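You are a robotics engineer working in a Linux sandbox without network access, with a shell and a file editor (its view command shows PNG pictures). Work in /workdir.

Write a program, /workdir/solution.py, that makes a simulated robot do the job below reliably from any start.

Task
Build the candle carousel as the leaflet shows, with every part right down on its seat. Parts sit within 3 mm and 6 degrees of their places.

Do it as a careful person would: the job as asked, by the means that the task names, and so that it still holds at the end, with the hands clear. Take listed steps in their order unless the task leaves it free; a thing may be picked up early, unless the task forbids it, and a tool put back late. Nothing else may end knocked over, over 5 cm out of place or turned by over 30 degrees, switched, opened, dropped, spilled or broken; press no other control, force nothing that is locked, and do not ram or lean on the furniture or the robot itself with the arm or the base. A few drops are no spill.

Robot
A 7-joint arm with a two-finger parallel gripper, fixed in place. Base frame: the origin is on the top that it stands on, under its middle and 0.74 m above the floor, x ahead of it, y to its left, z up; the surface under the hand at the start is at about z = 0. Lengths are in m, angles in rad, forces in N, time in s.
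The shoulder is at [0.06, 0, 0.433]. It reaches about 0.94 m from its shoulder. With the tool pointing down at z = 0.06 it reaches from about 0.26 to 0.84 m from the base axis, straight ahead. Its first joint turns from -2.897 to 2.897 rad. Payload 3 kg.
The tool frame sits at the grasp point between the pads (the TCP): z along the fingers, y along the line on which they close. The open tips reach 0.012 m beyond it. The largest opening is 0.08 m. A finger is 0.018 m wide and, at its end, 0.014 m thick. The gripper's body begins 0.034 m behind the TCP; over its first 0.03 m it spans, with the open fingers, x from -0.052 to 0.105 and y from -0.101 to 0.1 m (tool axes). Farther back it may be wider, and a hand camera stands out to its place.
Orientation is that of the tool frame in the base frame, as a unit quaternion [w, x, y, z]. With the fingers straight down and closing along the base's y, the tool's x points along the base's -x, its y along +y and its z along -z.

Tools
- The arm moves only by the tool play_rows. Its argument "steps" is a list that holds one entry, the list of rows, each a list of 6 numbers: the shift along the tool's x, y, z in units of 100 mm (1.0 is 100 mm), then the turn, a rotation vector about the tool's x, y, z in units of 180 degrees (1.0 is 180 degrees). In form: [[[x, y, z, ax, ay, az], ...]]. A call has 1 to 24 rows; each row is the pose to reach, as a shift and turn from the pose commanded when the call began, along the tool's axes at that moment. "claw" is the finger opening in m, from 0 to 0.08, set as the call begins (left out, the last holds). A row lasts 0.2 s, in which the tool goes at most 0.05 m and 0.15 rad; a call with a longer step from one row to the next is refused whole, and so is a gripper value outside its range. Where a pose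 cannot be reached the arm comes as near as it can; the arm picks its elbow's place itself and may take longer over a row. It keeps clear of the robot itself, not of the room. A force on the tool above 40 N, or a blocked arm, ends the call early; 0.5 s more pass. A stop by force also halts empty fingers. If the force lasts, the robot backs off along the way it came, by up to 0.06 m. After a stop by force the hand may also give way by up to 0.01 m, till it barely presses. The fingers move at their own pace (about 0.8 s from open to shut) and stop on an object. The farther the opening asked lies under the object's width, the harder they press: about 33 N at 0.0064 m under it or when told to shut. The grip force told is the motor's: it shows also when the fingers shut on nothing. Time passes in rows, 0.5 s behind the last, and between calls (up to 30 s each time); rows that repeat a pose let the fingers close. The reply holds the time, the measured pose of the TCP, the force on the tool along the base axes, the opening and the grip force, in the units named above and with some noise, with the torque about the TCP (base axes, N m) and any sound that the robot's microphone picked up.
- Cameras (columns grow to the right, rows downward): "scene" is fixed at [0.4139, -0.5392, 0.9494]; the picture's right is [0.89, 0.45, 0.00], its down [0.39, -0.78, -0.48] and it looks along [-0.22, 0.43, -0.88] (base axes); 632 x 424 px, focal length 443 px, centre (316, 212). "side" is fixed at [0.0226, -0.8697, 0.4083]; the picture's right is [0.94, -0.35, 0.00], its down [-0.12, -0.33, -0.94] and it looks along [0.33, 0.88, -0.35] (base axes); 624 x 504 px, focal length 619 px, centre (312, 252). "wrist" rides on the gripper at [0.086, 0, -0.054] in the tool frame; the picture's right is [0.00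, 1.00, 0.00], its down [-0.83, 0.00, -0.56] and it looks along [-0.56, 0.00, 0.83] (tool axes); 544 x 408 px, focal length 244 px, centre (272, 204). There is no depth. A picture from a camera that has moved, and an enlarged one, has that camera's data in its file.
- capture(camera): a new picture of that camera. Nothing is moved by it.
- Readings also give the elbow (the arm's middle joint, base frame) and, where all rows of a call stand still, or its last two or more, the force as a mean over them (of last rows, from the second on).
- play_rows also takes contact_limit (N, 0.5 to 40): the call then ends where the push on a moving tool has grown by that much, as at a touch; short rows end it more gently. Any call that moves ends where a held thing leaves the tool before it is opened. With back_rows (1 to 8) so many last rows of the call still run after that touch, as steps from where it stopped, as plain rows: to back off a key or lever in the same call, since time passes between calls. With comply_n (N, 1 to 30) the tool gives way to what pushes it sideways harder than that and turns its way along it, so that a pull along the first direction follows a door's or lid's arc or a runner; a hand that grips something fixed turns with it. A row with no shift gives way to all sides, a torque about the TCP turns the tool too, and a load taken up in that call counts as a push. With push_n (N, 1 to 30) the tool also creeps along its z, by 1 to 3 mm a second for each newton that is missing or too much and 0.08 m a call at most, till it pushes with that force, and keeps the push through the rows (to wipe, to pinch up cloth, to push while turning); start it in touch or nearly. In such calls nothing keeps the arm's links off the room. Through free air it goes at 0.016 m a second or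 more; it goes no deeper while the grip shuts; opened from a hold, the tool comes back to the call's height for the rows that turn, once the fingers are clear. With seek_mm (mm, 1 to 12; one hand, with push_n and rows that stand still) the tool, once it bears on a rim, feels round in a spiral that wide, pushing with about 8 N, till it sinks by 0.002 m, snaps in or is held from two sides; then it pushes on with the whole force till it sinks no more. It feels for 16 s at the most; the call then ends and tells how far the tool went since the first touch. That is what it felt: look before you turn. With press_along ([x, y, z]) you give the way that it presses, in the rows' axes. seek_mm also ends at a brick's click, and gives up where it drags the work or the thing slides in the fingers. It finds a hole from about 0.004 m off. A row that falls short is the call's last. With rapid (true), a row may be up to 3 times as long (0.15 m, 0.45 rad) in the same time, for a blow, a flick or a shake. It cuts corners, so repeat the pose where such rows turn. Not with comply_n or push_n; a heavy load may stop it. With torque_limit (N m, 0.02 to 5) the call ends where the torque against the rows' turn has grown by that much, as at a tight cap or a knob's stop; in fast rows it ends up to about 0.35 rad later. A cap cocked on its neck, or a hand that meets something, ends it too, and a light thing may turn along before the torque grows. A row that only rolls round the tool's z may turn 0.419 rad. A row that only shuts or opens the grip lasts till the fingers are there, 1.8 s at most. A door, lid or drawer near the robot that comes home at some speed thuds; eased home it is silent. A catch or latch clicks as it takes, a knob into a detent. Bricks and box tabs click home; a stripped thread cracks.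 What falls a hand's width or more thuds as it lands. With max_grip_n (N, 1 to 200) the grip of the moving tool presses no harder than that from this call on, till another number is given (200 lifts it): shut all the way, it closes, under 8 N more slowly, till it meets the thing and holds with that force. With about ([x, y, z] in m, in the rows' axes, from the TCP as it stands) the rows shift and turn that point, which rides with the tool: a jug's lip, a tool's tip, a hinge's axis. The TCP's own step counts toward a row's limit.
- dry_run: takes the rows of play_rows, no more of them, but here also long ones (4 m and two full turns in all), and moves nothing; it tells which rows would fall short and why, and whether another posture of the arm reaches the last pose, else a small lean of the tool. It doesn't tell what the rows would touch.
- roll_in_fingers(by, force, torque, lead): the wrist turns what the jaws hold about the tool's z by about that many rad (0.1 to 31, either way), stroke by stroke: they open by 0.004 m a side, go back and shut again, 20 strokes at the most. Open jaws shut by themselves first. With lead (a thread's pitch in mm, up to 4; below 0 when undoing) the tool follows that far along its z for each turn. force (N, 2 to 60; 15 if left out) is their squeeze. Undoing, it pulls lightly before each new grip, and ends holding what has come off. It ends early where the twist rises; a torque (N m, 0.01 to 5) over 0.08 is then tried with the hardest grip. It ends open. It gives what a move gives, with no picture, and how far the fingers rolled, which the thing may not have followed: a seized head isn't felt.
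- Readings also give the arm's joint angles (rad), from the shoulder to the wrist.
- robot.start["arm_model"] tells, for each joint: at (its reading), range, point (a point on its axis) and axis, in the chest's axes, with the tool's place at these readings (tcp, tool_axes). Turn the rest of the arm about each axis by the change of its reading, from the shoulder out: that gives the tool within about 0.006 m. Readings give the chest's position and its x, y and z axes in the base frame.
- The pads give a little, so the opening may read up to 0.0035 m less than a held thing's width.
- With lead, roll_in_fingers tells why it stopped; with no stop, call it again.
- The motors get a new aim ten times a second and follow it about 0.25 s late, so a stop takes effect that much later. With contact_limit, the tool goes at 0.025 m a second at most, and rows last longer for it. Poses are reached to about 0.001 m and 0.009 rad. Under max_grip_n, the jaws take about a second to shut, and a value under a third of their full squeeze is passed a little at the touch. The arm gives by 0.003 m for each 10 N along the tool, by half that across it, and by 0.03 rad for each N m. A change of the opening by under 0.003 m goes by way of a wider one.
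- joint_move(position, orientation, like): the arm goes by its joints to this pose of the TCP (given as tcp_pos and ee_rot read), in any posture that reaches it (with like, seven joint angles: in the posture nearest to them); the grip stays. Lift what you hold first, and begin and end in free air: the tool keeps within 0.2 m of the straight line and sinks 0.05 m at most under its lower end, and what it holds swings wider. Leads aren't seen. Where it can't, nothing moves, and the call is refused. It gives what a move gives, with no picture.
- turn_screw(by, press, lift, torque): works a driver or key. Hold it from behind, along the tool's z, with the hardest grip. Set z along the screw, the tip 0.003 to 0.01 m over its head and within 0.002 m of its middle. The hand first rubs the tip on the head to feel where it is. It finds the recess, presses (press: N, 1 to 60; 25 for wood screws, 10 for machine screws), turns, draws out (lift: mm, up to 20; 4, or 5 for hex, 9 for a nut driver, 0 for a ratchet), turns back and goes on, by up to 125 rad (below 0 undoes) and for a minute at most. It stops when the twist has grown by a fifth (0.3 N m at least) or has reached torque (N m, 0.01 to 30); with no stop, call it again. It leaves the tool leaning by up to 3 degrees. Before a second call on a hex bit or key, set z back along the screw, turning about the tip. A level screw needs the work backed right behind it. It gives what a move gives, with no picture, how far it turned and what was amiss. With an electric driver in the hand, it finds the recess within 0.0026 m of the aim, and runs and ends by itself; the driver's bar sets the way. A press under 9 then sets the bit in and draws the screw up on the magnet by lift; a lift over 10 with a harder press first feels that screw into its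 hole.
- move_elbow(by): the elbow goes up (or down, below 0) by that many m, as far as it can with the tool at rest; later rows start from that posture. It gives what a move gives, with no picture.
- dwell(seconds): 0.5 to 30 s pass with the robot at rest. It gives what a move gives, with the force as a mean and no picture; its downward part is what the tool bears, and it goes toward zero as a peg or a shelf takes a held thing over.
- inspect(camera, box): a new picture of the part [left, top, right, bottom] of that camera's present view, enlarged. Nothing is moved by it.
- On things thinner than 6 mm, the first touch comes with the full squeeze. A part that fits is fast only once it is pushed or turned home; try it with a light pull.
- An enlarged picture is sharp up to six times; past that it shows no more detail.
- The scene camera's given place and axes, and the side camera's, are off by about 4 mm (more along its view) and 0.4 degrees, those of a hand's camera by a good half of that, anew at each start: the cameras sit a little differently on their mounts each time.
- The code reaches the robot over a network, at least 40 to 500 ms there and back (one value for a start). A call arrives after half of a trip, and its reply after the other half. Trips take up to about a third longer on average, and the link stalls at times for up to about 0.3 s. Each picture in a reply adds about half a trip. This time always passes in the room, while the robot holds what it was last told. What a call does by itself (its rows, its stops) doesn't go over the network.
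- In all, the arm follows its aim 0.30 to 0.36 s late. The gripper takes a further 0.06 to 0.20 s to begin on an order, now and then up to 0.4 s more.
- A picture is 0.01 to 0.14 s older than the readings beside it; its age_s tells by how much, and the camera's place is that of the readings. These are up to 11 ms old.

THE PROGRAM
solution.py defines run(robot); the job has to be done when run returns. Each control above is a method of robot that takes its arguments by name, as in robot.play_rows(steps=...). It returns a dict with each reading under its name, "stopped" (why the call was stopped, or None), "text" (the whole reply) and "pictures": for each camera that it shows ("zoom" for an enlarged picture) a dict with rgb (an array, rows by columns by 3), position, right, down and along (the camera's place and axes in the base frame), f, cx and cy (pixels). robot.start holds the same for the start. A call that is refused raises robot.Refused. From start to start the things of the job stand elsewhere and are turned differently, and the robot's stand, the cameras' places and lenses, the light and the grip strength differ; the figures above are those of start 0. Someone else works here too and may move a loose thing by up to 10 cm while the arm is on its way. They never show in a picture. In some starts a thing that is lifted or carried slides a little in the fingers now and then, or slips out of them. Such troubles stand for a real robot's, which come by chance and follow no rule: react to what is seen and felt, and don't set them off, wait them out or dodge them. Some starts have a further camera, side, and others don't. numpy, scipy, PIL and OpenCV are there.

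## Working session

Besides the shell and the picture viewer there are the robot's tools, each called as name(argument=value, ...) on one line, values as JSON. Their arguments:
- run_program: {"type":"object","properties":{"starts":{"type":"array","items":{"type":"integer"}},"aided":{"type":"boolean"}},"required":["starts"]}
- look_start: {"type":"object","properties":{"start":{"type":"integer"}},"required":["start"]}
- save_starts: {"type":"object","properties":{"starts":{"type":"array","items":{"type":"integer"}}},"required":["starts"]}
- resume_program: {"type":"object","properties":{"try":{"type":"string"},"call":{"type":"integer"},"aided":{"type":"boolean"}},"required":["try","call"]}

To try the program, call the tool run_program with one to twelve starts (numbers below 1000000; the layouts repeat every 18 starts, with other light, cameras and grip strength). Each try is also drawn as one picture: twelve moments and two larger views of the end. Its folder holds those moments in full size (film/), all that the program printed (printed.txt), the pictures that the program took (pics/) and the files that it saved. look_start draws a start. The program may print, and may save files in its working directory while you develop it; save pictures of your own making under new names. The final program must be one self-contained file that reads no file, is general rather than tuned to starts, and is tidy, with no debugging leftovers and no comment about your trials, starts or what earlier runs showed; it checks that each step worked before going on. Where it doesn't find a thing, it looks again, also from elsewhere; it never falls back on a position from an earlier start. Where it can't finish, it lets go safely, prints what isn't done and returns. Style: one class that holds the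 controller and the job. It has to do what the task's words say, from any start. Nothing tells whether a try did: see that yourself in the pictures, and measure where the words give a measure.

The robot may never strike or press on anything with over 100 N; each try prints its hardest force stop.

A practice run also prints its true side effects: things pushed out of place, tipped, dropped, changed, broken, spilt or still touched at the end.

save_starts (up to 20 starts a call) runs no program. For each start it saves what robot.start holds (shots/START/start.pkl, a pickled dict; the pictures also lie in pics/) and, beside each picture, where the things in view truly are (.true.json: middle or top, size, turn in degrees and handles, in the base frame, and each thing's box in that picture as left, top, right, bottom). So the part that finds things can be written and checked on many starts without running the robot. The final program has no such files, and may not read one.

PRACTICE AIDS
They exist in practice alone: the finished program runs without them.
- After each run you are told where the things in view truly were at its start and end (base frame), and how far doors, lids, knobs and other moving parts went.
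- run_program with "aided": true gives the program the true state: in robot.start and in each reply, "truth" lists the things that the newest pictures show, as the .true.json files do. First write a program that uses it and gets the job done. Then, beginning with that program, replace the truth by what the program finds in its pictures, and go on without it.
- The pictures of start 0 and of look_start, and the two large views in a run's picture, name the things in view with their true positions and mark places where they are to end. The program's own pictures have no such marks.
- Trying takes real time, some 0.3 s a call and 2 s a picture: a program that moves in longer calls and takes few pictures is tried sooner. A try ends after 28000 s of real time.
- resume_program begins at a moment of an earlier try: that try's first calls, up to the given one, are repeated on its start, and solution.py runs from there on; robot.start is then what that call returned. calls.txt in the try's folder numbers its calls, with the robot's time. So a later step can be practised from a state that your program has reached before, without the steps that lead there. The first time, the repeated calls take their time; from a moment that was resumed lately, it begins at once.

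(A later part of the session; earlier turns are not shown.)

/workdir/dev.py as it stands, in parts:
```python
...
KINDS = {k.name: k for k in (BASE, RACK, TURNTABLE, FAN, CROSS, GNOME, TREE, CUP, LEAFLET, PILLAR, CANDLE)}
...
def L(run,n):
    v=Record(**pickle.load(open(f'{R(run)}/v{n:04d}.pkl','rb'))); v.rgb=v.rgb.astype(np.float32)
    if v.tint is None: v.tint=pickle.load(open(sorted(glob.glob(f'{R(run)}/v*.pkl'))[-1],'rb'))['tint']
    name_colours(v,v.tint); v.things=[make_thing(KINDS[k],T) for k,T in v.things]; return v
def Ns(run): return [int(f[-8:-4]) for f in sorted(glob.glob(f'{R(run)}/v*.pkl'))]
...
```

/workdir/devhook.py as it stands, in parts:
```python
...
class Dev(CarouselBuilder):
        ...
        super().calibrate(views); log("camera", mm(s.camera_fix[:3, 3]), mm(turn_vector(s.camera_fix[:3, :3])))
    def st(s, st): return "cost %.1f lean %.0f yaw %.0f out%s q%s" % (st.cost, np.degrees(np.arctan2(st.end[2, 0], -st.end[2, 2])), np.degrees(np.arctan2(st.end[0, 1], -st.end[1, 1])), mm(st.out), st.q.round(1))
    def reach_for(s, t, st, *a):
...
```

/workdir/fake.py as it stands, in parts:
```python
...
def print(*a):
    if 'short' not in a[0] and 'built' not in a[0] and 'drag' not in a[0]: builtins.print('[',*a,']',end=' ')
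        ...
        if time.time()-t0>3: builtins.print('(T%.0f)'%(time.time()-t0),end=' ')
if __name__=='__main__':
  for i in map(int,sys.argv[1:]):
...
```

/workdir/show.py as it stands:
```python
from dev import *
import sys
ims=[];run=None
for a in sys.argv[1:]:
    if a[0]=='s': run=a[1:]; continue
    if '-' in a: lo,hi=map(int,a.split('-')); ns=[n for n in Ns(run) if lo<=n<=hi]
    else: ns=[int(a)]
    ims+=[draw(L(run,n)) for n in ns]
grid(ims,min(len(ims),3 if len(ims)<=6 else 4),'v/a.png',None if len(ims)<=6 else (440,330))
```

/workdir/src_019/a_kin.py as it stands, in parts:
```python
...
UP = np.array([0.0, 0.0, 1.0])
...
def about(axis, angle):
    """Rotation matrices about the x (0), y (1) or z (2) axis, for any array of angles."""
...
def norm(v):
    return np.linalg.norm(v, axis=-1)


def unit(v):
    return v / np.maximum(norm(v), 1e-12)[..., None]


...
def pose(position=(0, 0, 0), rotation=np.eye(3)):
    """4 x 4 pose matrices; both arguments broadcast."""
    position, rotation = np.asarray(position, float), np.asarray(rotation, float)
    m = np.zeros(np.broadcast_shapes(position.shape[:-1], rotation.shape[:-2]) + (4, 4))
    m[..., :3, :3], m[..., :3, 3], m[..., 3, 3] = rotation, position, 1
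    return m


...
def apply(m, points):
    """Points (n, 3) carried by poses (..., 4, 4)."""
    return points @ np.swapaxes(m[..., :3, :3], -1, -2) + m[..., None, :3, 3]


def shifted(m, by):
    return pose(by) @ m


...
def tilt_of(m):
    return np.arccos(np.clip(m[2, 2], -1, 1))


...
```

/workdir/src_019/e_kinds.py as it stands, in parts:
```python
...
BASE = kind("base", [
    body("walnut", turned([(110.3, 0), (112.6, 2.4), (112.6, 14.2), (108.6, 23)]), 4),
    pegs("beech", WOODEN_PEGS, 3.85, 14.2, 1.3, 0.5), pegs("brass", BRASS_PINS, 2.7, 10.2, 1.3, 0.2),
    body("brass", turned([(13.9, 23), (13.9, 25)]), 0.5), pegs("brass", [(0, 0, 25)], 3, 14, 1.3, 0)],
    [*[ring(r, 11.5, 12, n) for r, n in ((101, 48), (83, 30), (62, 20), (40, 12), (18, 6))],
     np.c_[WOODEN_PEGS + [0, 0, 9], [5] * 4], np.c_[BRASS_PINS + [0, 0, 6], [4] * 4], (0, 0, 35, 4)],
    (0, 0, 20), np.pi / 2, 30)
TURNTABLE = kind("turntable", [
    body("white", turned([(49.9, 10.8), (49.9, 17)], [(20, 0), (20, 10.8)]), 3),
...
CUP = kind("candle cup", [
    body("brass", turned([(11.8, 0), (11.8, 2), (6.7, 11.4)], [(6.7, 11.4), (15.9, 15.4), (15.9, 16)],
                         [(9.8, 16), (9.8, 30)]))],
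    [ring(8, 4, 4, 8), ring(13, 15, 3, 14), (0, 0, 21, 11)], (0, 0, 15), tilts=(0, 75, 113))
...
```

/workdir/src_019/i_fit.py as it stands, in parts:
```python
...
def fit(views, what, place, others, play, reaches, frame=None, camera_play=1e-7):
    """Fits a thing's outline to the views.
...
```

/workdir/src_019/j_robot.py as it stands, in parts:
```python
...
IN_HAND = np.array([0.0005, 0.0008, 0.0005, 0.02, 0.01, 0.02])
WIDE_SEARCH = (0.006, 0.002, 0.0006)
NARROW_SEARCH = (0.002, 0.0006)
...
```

```bash
cd /workdir && cat > holds.py <<'EOF'
from dev import *
import sys
def episodes(run):
    eps=[];cur=None
    for n in Ns(run):
        d=pickle.load(open(f'{run}/v{n:04d}.pkl','rb'))
        if not any(d['held']): cur=None; continue
        i=d['held'].index(True); k,T=d['things'][i]
        if cur is None: cur=dict(run=run,kind=k,i=i,hold=np.linalg.inv(d['tool'])@T,obs=[]); eps.append(cur)
        if d['f']>400 or (cur['obs'] and cur['obs'][-1]['n']==n-1): 
            if cur['obs']: cur['obs'][-1]['n2']=n
            continue
        P=d['tool']@cur['hold']; what=KINDS[k]; c=apply(P,what.hull.corners); m=(c.min(0)+c.max(0))/2
        tr=[x for x in d['truth'] if k in x['name'] and (what is CUP)==('cup' in x['name'])]
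        x=min(tr,key=lambda x:norm(m-x['centre'])) if tr else None
        if x and norm(m-x['centre'])>0.05: x=None
        cur['obs'].append(dict(n=n,d=x and x['centre']-m,tilt=x and x['tilt'],ptilt=np.degrees(tilt_of(P)),x=x,lean=np.degrees(np.arctan2(d['tool'][2,0],-d['tool'][2,2])),tool=d['tool']))
    return eps
if __name__=='__main__':
    E=[e for r in sorted(glob.glob('runs/01[589]_start*')) for e in episodes(r)]
    pickle.dump(E,open('holds.pkl','wb')); print(len(E))
    for e in E:
        o=[o for o in e['obs'] if o['x']][:3]
        if o and any(norm(p['d'])>0.0035 or abs(p['tilt']-p['ptilt'])>2.5 for p in o): print(e['run'][5:],e['kind'],o[0]['n'],'lean %.0f'%o[0]['lean'],' | '.join('%s t%s/%.0f'%((p['d']*1000).round(1),p['tilt'],p['ptilt']) for p in o))
EOF
python holds.py
```

```text
319
015_start0 fir tree 127 lean 61 [-1.3  4.2 -1.1] t2/0 | [-2.4  5.7 -1.5] t2/3
015_start0 pillar 169 lean 40 [ 0.6  0.2 -6.1] t0/1 | [ 0.8  0.3 -6.7] t0/0
015_start0 candle cup 379 lean 55 [-3.2 -1.6 -2.3] t1/0 | [-3.2 -1.4 -1.9] t1/1 | [-3.2 -1.  -2. ] t2/2
018_start2 gnome 76 lean 62 [-0.2 -0.2 -1.1] t3/0 | [-0.   0.8 -0.5] t0/3
018_start2 fir tree 98 lean 62 [ 3.5  1.7 -1.3] t1/0 | [ 3.7  2.4 -1.5] t0/1
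018_start3 fir tree 42 lean -0 [-3.7 -0.7 -0.2] t0/0 | [-3.4 -0.  -0.3] t0/0
018_start3 gnome 115 lean 62 [-2.2 -0.3 -3. ] t1/0 | [-2.  -0.7 -3. ] t1/0
018_start3 pillar 214 lean 78 [-1.4 -0.7 -3.1] t1/0 | [-2.3 -1.2 -3.3] t0/1
018_start4 pillar 187 lean 40 [  0.3   1.2 -12.6] t0/0 | [  0.3   0.5 -12.7] t0/0
018_start4 pillar 315 lean 40 [ -0.5   0.  -39.3] t1/0 | [ -0.6  -0.  -39.3] t1/0 | [  1.6  -0.8 -38.7] t1/0
018_start5 pillar 167 lean 70 [-0.9  1.2 -3.4] t0/0 | [-0.6  1.2 -3.9] t0/0
018_start5 pillar 189 lean 40 [-0.3 -0.5 -9.8] t0/0 | [-0.7  0.5 -9.7] t0/0
018_start6 candle cup 272 lean 40 [ 1.3  1.4 -6.8] t1/0 | [ 0.9  1.  -6.3] t4/2
019_start10 fir tree 121 lean 62 [ 1.1 -0.7  0.3] t4/0 | [ 0.2 -0.6 -0.7] t3/0 | [ 0.2 -0.4 -0.7] t2/1
019_start10 pillar 249 lean 78 [ 1.9 -2.8 -0.2] t0/0 | [ 2.4 -2.7 -0.4] t0/1
019_start10 candle cup 413 lean -26 [ 3.1 -1.3 -1.9] t0/0 | [ 3.4 -0.8 -1.7] t2/1
019_start10 candle 435 lean -18 [ 1.   1.8 -1.9] t1/0 | [ 1.7  2.2 -1.8] t1/1 | [ 1.8  2.5 -1.8] t0/1
019_start11 pillar 184 lean 70 [ 1.2 -2.2 -0.9] t1/0 | [ 0.1 -4.1 -0.4] t0/1
019_start13 candle cup 277 lean 40 [-0.8  0.1 -4.8] t1/0 | [-0.6  0.4 -5.4] t1/2
019_start13 candle cup 302 lean 55 [-2.4  1.7 -2.8] t0/0 | [-2.2  1.4 -2.1] t0/0
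019_start13 candle cup 329 lean 49 [ 0.5 -2.1 -2.4] t2/1 | [ 1.  -1.8 -3.1] t2/1
019_start13 candle cup 351 lean 40 [-0.7  0.3 -4.2] t1/0 | [-1.1 -0.1 -3.9] t1/1
019_start14 candle cup 287 lean 40 [-0.9  2.3 -1.9] t1/0 | [-2.1  2.6 -1.9] t3/3
019_start14 candle 445 lean 70 [-2.3 -1.6 -2.2] t0/0 | [-1.9 -1.4 -2.9] t1/1
019_start2 fir tree 127 lean 62 [ 3.5  1.6 -2.4] t1/0 | [ 3.6  2.1 -2.5] t0/2
019_start2 pillar 173 lean 78 [-1.5 -2.2 -3.7] t3/0 | [-0.9 -3.4 -3.1] t0/3
019_start2 candle cup 287 lean 48 [ 2.1  1.6 -4.5] t1/1 | [ 1.7  1.2 -4.6] t1/1
019_start3 gnome 143 lean 62 [-1.7 -1.  -2.4] t0/0 | [-2.  -0.6 -2.9] t0/1
019_start3 candle cup 381 lean 55 [-0.6 -2.  -3. ] t0/0 | [-0.1 -1.4 -3.7] t1/1
019_start4 pillar 378 lean 40 [-0.3  1.9 -2.8] t0/0 | [ 1.1  1.6 -3.2] t0/0
019_start4 candle 784 lean 70 [-0.7  0.8 -2.9] t1/0 | [-0.2  0.7 -3.5] t0/0
019_start6 gnome 99 lean 62 [ 1.5 -0.1 -1.2] t0/0 | [ 1.2 -0.3 -1.9] t4/1
019_start7 candle 363 lean 54 [1.4 1.1 2.7] t0/0 | [1.8 1.1 2.8] t1/0
019_start8 candle cup 329 lean -17 [ 2.9  0.3 -0.8] t0/0 | [ 3.1 -0.7 -1.5] t0/0
```

```bash
cd /workdir && for s in 7 8 10 12 4; do grep -v "see base" runs/019_start$s/log.txt | awk '/PLACE/{p=$0; first=1; h0=h} / hold /{h=$0} /## +short/{ if (first && ($3>2.5||$3<-6)) {print "s'$s'", p; print h0; print h, $3}; first=0}' | sed -E 's/doubt\([^)]*\)//; s/ +/ /g; s/ out\(.*//' | cut -c1-120; done
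```

```text
s7 124 PLACE pillar gap 15.8 holdy 0.4 cost 0.1 lean 56 yaw -94
 124 hold 0.98/325 d(0.9 2.4 1.5) rot(18.5 4.4 3.7) err(-0.1 -0.4 2.9)
 128 hold 0.97/315 d(0.4 -0.0 0.0) rot(-0.4 -3.8 -0.2) err(-0.0 0.5 3.1) tilt 2 15.7
s7 463 PLACE fan wheel gap 22.6 holdy -1.0 cost 0.1 lean 30 yaw -135
 463 hold 0.97/1212 d(1.1 -1.0 0.2) rot(1.4 0.6 -2.4) 
 466 hold 0.98/1212 d(0.0 -0.0 0.0) rot(0.6 -0.8 -0.6) 2.8
s8 217 PLACE pillar gap 15.9 holdy -0.9 cost 0.0 lean 40 yaw -107
 217 hold 0.96/361 d(1.1 -0.9 0.3) rot(0.8 0.9 -10.0) err(-0.0 -0.8 1.6) tilt 1
 220 hold 0.98/361 d(0.1 0.0 0.0) rot(0.0 -0.3 -0.6) err(-0.1 -1.4 1.7) 12.3
s10 122 PLACE fir tree gap 15.6 holdy 0.6 cost 0.3 lean 62 yaw 93
 122 hold 1.00/118 d(-0.4 -1.0 3.5) rot(0.8 7.6 6.0) err(-1.3 -0.3 3.3) tilt 4
 126 hold 1.00/117 d(-0.0 -0.1 0.1) rot(-0.0 2.0 0.6) err(-0.5 -0.6 4.4) tilt 3 4.3
s10 162 PLACE fir tree gap 15.2 holdy 0.6 cost 0.3 lean 64 yaw 104
 162 hold 0.98/108 d(-0.2 1.4 -1.1) rot(27.2 8.7 -2.1) err(-0.7 0.1 2.9) tilt 1
 165 hold 1.00/105 d(-0.2 0.0 -0.5) rot(2.9 6.8 -1.6) err(-0.7 0.6 2.0) tilt 1 3.3
s10 199 PLACE fir tree gap 15.4 holdy 0.7 cost 0.4 lean 66 yaw 97
 199 hold 1.00/123 d(0.3 0.4 -0.4) rot(8.6 -5.4 -0.3) err(-0.6 0.2 2.2) tilt 1
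 203 hold 1.00/123 d(-0.0 -0.0 -0.1) rot(-0.7 -0.4 -0.6) err(-0.6 0.1 2.0) 2.6
s10 436 PLACE candle gap 13.1 holdy 0.6 cost 0.3 lean -18 yaw 76
 436 hold 0.96/144 d(0.3 0.3 -1.5) rot(5.5 8.5 2.7) err(-0.5 -1.6 0.4) tilt 1
 439 hold 0.95/145 d(0.0 0.2 0.1) rot(-13.6 3.1 5.8) err(-1.0 -1.4 0.5) tilt 1 11.1
s12 402 PLACE candle gap 13.2 holdy 0.6 cost 1.4 lean 41 yaw -8
 402 hold 0.96/114 d(-1.7 -0.3 0.0) rot(7.8 11.0 -0.6) err(-0.6 1.5 1.1) tilt 1
 406 hold 0.98/114 d(1.3 -0.8 -1.4) rot(-13.9 -31.0 2.7) err(-0.3 0.3 -0.7) 9.3
s4 213 PLACE pillar gap 15.7 holdy 1.2 cost 0.6 lean 57 yaw 97
 213 hold 0.95/319 d(-0.5 9.4 -0.7) rot(91.2 2.8 20.4) err(-0.9 4.5 1.3)
 216 hold 0.94/317 d(0.1 0.1 -0.0) rot(0.8 -0.6 -0.3) err(-1.2 3.6 1.3) tilt 5 14.0
s4 252 PLACE pillar gap 15.7 holdy 5.1 cost 1.1 lean 56 yaw 97
 252 hold 0.97/333 d(-0.3 -0.1 0.2) rot(1.6 2.6 -0.1) err(0.9 2.7 1.2) tilt 4
 255 hold 1.00/336 d(-0.1 -0.1 0.1) rot(-0.7 0.7 -0.1) err(0.9 2.1 1.5) tilt 3 14.5
s4 291 PLACE pillar gap 15.7 holdy 5.5 cost 2.4 lean 55 yaw 97
 291 hold 0.99/346 d(-0.6 -0.2 1.0) rot(4.2 5.1 -1.0) err(1.3 1.4 1.6) tilt 3
 295 hold 1.00/345 d(-0.3 -0.3 0.1) rot(-2.8 3.3 -1.2) err(0.6 1.9 1.7) tilt 4 14.3
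s4 527 PLACE candle gap 13.5 holdy 0.2 cost 0.0 lean 31 yaw 144
 527 hold 0.84/99 d(0.7 -1.0 -0.3) rot(-10.8 -15.3 -0.4) err(-0.8 -0.0 0.4)
 531 hold 0.88/49 d(-0.4 0.2 -23.7) rot(-4.4 -3.9 -12.3) err(-1.8 0.2 -22.9) tilt 1 -8.0
s4 660 PLACE candle gap 13.1 holdy 0.2 cost 1.5 lean -57 yaw -84
 660 hold 0.98/141 d(-0.4 1.9 -1.7) rot(46.9 4.7 43.4) err(-1.2 0.1 0.9) tilt 1
 664 hold 0.97/139 d(-0.1 0.5 0.1) rot(6.0 3.2 -1.3) err(-0.9 0.3 1.3) tilt 2 13.2
s4 720 PLACE candle gap 13.3 holdy -0.2 cost 1.2 lean 40 yaw -37
 720 hold 0.95/112 d(-1.4 0.2 0.2) rot(9.4 3.2 -0.2) err(-0.9 0.5 2.1) tilt 1
 724 hold 0.94/115 d(2.5 -0.9 -0.2) rot(-15.3 -41.7 6.2) err(-0.5 0.2 1.8) 13.7
```

```bash
cd /workdir && cat > holds2.py <<'EOF'
from dev import *
E=[e for e in pickle.load(open('holds.pkl','rb')) if e['run'][5:8]!='015']
def D(run,n): return pickle.load(open(f'{run}/v{n:04d}.pkl','rb'))
def aabb(what,P): c=apply(P,what.hull.corners); return (c.min(0)+c.max(0))/2
def tr(d,k,m):
    t=[x for x in d['truth'] if k in x['name'] and ('cup' in k)==('cup' in x['name'])]
    x=min(t,key=lambda x:norm(m-x['centre'])) if t else None
    return np.array(x['centre']) if x and norm(m-x['centre'])<0.02 else None
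def base(d): return next(T for k,T in d['things'] if k=='base')
out=[]
for e in E:
    if len(e['obs'])<2 or 'n2' not in e['obs'][1] or not e['obs'][1]['x']: continue
    ns=Ns(e['run']); what=KINDS[e['kind']]; o=e['obs'][1]
    nxt=[n for n in ns if n>o['n2']]; aft=[n for n in ns if n>e['obs'][-1].get('n2',9999)]
    if not aft: continue
    dn,da,dh=D(e['run'],nxt[0]),D(e['run'],aft[0]),D(e['run'],o['n'])
    Pa=da['things'][e['i']][1]
    if Pa[2,3]<0.015: continue
    ta=tr(da,e['kind'],aabb(what,Pa)); tb=tr(da,'base',aabb(BASE,base(da))); tbh=tr(dh,'base',aabb(BASE,base(dh)))
    if ta is None or tb is None or tbh is None: continue
    est=aabb(what,base(dn)@np.linalg.inv(base(da))@Pa)
    e['seat_err']=est-(ta-tb+tbh)
    pre=[n for n in ns if n<e['obs'][0]['n']]; dp=D(e['run'],pre[-1]); e['pre']=pre[-3:]; e['ptool']=dp['tool']; e['ppose']=dp['things'][e['i']][1]; e['rack']=next(T for k,T in dp['things'] if k=='rack')
    out.append(e)
pickle.dump(out,open('holds2.pkl','wb')); print(len(out))
EOF
python holds2.py; cat > hev.py <<'EOF'
from dev import *
from multiprocessing import Pool
cv2.setNumThreads(1)
E=pickle.load(open('holds2.pkl','rb'))
def aabb(what,P): c=apply(P,what.hull.corners); return (c.min(0)+c.max(0))/2
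def error(e,P):
    o=e['obs'][1]; d=aabb(KINDS[e['kind']],P)-o['x']['centre']-e['seat_err']; y=unit(o['tool'][:3,1]*[1,1,0]); x=np.cross(UP,y)
    return np.r_[np.array([d@x,d@y,d[2]])*1000,np.degrees(tilt_of(P))-o['x']['tilt']]
def views(e,k):
    o=e['obs'][k]; vs=[L(e['run'],n) for n in (o['n'],o['n2'])]; return vs,[t for i,t in enumerate(vs[0].things) if i!=e['i']]
def report(names,res):
    for k in ('turntable','gnome','fir tree','pillar','candle cup','candle'):
        I=[i for i,e in enumerate(E) if e['kind']==k]
        for j,nm in enumerate(names):
            r=np.array([res[i][j] for i in I]); print('%-10s %-8s n%d'%(k,nm,len(r)),'mean',r.mean(0).round(1),'sd',r.std(0).round(1),'max',abs(r).max(0).round(1))
def go(f,names):
    with Pool(2) as p: res=p.map(f,E,8)
    report(names,res); return res
def one(e):
    vs,others=views(e,1); what=KINDS[e['kind']]; T=vs[0].tool; P=T@e['hold']
    return [error(e,Q) for Q in (P,fit(vs,what,P,others,IN_HAND,NARROW_SEARCH,T).pose,fit(vs,what,P,others,np.array([.001,.001,.001,.008,.004,.008]),NARROW_SEARCH,T).pose)]
if __name__=='__main__': go(one,['gripped','now','stiff'])
EOF
OMP_NUM_THREADS=1 python hev.py
```

```text
236
turntable  gripped  n18 mean [ 0.4  0.8 -0.1  0.1] sd [1.  1.1 0.8 0.3] max [2.3 3.7 1.5 0.9]
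turntable  now      n18 mean [-0.1  0.2  0.3  0. ] sd [0.7 0.7 0.6 0.3] max [1.5 1.7 1.3 0.8]
turntable  stiff    n18 mean [-0.1  0.2  0.3  0. ] sd [0.7 0.7 0.5 0.3] max [1.5 1.7 1.3 0.8]
gnome      gripped  n18 mean [ 0.9 -0.2  0.5  0.3] sd [1.4 1.2 1.1 1.2] max [3.8 2.2 2.4 3.5]
gnome      now      n18 mean [ 0.4 -0.1  0.8 -0.1] sd [0.9 1.  0.9 0.4] max [2.7 2.1 2.3 0.8]
gnome      stiff    n18 mean [ 0.3 -0.2  0.6 -0.1] sd [0.9 1.  1.4 1. ] max [2.3 2.  3.8 3.5]
fir tree   gripped  n18 mean [1.5 0.7 0.4 0.2] sd [1.5 1.3 0.8 0.9] max [3.7 3.  1.9 2.6]
fir tree   now      n18 mean [0.7 0.6 0.5 0.1] sd [1.1 1.6 0.8 0.8] max [3.2 5.4 2.8 2.3]
fir tree   stiff    n18 mean [0.6 0.6 0.8 0.2] sd [1.  1.5 1.1 0.9] max [3.  5.1 4.7 2.7]
pillar     gripped  n68 mean [0.5 0.5 1.4 0.3] sd [1.  0.9 2.  0.5] max [ 3.3  2.8 12.8  2.8]
pillar     now      n68 mean [0.2 0.1 1.3 0.2] sd [0.7 0.6 1.9 0.4] max [ 2.3  1.2 12.8  2.7]
pillar     stiff    n68 mean [0.1 0.1 1.2 0.2] sd [0.7 0.6 1.8 0.4] max [ 2.3  1.4 12.7  2.7]
candle cup gripped  n58 mean [-0.2  0.3 -0.2 -0.1] sd [1.2 1.2 1.5 0.5] max [3.2 2.5 5.  1.7]
candle cup now      n58 mean [-0.2 -0.  -0.2 -0.3] sd [0.7 0.5 1.  0.6] max [2.5 1.1 4.7 1.9]
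candle cup stiff    n58 mean [-0.1 -0.  -0.2 -0.2] sd [0.5 0.5 0.5 0.5] max [1.3 1.2 1.3 1.7]
candle     gripped  n56 mean [ 0.3  0.3 -0.4  0.2] sd [1.  1.1 1.4 0.5] max [2.7 3.3 5.4 1.4]
candle     now      n56 mean [-0.2 -0.  -0.5  0.2] sd [0.7 0.6 1.2 0.6] max [1.8 1.4 4.3 2. ]
candle     stiff    n56 mean [-0.4 -0.  -0.8  0.1] sd [0.6 0.6 0.9 0.4] max [1.5 1.4 3.  1.1]
```

```bash
cd /workdir && python -c "
import pickle
E=pickle.load(open('holds2.pkl','rb')); print(E[5]['obs'][1]['x'])"; python show.py s4 213 531 724 s7 128 s8 220 s12 406 s10 126 439 
```

```text
{'name': 'turned pillar', 'centre': [0.349, -0.082, 0.106], 'size': [0.022, 0.022, 0.129], 'yaw': -64.0, 'tilt': 1, 'foot_top_z': [0.041, 0.171]}
```

View /workdir/v/a.png

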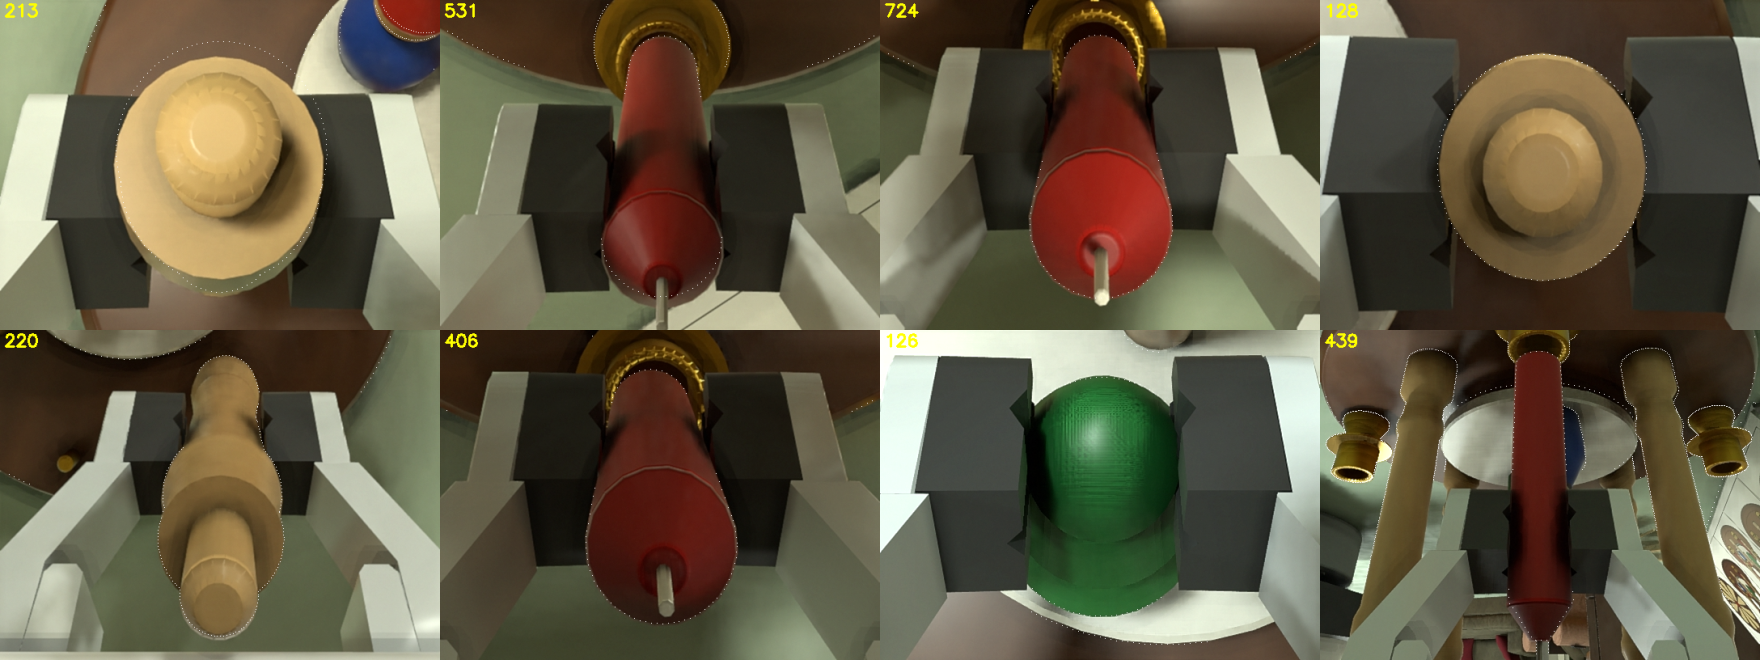

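```bash
cd /workdir && cat > hev2.py <<'EOF'
from hev import *
import hev,sys
FIRM=np.array([.001,.001,.0007,.008,.004,.008]); SLID=np.array([.001,.001,.004,.008,.004,.008]); LOOSE=np.array([.004,.002,.004,.1,.1,.1])
def est(vs,what,P,others):
    T=vs[0].tool; frame=pose(T[:3,3],about(2,np.arctan2(-T[0,1],T[1,1])))
    def attempt(sunk,play,reaches,doubt):
        r=fit(vs,what,shifted(P,-sunk*UP),others,play,reaches,frame); r.merit=r.visible*(r.found-0.6-doubt); return r
    fits=[attempt(0,FIRM,(0.003,*NARROW_SEARCH),0),attempt(0.005,SLID,(0.003,*NARROW_SEARCH),0.04)]
    if max(f.found for f in fits)<0.9:
        fits+=[attempt(s,SLID,(0.004,*NARROW_SEARCH),0.06) for s in np.arange(0.011,min(what.hull.radius,0.06),0.007)]
        fits+=[attempt(0,LOOSE,(0.012,*WIDE_SEARCH),0.1)]
    return max(fits,key=lambda f:f.merit).pose
def one(e):
    what=KINDS[e['kind']]; V=[views(e,k) for k in (0,1)]; out=[]
    for s in (0,0.005,0.011):
        hold=np.linalg.inv(V[0][0][0].tool)@shifted(V[0][0][0].tool@e['hold'],s*UP)
        for vs,others in V:
            P=est(vs,what,vs[0].tool@hold,others); hold=np.linalg.inv(vs[0].tool)@P
        out.append(error(e,P))
    return out
if __name__=='__main__':
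    res=go(one,['0','5','11'])
    for e,r in zip(E,res):
        r=np.array(r)
        if abs(r[:,:2]).max()>2.2 or abs(r[:,2]).max()>3.5: print(e['run'][5:],e['kind'],e['obs'][1]['n2'],'lean %.0f'%e['obs'][1]['lean'],'tilt',e['obs'][1]['tilt'],r[0].round(1),r[1:,2].round(1))
EOF
time OMP_NUM_THREADS=1 python hev2.py
```

```text
turntable  0        n18 mean [-0.1  0.2  0.4  0.1] sd [0.7 0.7 0.5 0.2] max [1.5 1.7 1.3 0.4]
turntable  5        n18 mean [-0.2  0.2  0.4  0. ] sd [0.7 0.7 0.5 0.3] max [1.5 1.7 1.3 0.6]
turntable  11       n18 mean [-0.2  0.2  0.3  0.1] sd [0.7 0.7 0.7 0.3] max [1.5 1.7 1.5 0.6]
gnome      0        n18 mean [ 0.4 -0.1  1.  -0.2] sd [0.8 1.  0.8 0.9] max [1.8 2.1 2.3 3.7]
gnome      5        n18 mean [ 0.5 -0.1  1.2 -0.2] sd [0.8 1.  0.8 0.9] max [1.8 2.1 2.4 3.8]
gnome      11       n18 mean [ 0.2 -0.1  1.4  0. ] sd [1.2 1.1 1.7 0.4] max [3.9 2.1 7.5 0.7]
fir tree   0        n18 mean [0.3 0.2 0.9 0.2] sd [0.7 0.6 1.3 0.8] max [1.2 1.5 5.3 2.7]
fir tree   5        n18 mean [0.4 0.2 1.2 0.4] sd [0.7 0.6 1.2 0.9] max [1.5 1.5 5.5 2.5]
fir tree   11       n18 mean [0.3 0.2 0.9 0.2] sd [0.7 0.6 1.3 0.8] max [1.2 1.5 5.4 2.6]
pillar     0        n68 mean [0.1 0.  1.  0.2] sd [0.6 0.6 0.7 0.3] max [1.5 1.2 2.6 0.7]
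pillar     5        n68 mean [0.1 0.  1.  0.2] sd [0.6 0.6 0.7 0.3] max [1.5 1.2 3.  0.8]
pillar     11       n68 mean [0.1 0.  1.  0.2] sd [0.6 0.6 0.6 0.3] max [1.5 1.2 2.4 0.7]
candle cup 0        n58 mean [-0.1 -0.  -0.2 -0.2] sd [0.5 0.5 0.5 0.5] max [1.3 1.2 1.2 1.6]
candle cup 5        n58 mean [-0.  -0.  -0.1 -0.1] sd [0.5 0.5 0.5 0.5] max [1.4 1.2 1.2 1.6]
candle cup 11       n58 mean [-0.1 -0.  -0.2 -0.2] sd [0.5 0.5 0.5 0.5] max [1.3 1.2 1.2 1.7]
candle     0        n56 mean [-0.5 -0.1 -1.1  0.1] sd [0.7 0.6 1.  0.5] max [2.  1.4 4.8 2.2]
candle     5        n56 mean [-0.5 -0.1 -1.3  0.1] sd [0.8 0.6 1.  0.5] max [2.1 1.4 5.9 2.2]
candle     11       n56 mean [-0.4 -0.  -1.2  0.1] sd [0.7 0.6 1.1 0.5] max [2.2 1.4 6.5 2.2]
019_start10 fir tree 126 lean 62 tilt 3 [-1.  -0.5  5.3 -2.7] [5.5 5.4]
019_start11 candle 375 lean 30 tilt 0 [-1.5  0.2 -4.8  0.4] [-5.9  0. ]
019_start6 gnome 103 lean 62 tilt 4 [-0.8  0.2  0.6 -3.7] [1.  7.5]
019_start8 candle 436 lean 31 tilt 1 [-0.9 -0.1 -4.1 -0.1] [-3.8 -0.5]
019_start8 candle 478 lean 30 tilt 1 [-0.8 -0.7  0.  -0.5] [ 0.2 -6.5]
real	1m19.116s
user	2m35.411s
sys	0m0.367s
```

```bash
cd /workdir && ls && wc -l src/*.py && cat mk.sh
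```

```text
al.sh
data.py
dbg.py
dev.py
devhook.py
e1.py
e2.py
e3.py
e4.py
e5.py
e6.py
ed.py
f0.txt
f1.txt
fake.py
fake2.py
ff.py
ff_10_3.pkl
ff_11_1.pkl
ff_12_5.pkl
ff_12_6.pkl
ff_13_2.pkl
ff_1_6.pkl
ff_3_6.pkl
ff_4_3.pkl
ff_4_5.pkl
ff_9_0.pkl
ff_9_6.pkl
final.py
fk.sh
fk2.sh
geo.py
geo2.py
geo3.py
hev.py
hev2.py
holds.pkl
holds.py
holds2.pkl
holds2.py
kin0.py
lg.sh
lib0.py
lib1.py
mk.sh
old_j1.py
pics
route_0.pkl
route_1.pkl
route_2.pkl
route_3.pkl
route_4.pkl
runs
shots
show.py
solution.py
src
src_018
src_019
start0
t.py
t_cross.py
t_feas.py
t_find.py
t_hold.py
t_maps.py
t_peg.py
t_route.py
t_w.py
v
vw.py
worlds.pkl
x.py
x_drop.py
x_ins.py
  175 src/a_kin.py
   36 src/b_solid.py
   92 src/c_body.py
  156 src/d_cam.py
  132 src/e_kinds.py
  122 src/f_find.py
  233 src/g_plan.py
  106 src/h_grips.py
  157 src/i_fit.py
  692 src/j_robot.py
 1901 total
#!/bin/bash
cd /workdir; cat src/[a-y]_*.py > final.py; cat final.py devhook.py $1 > solution.py; python -c "import final"
```

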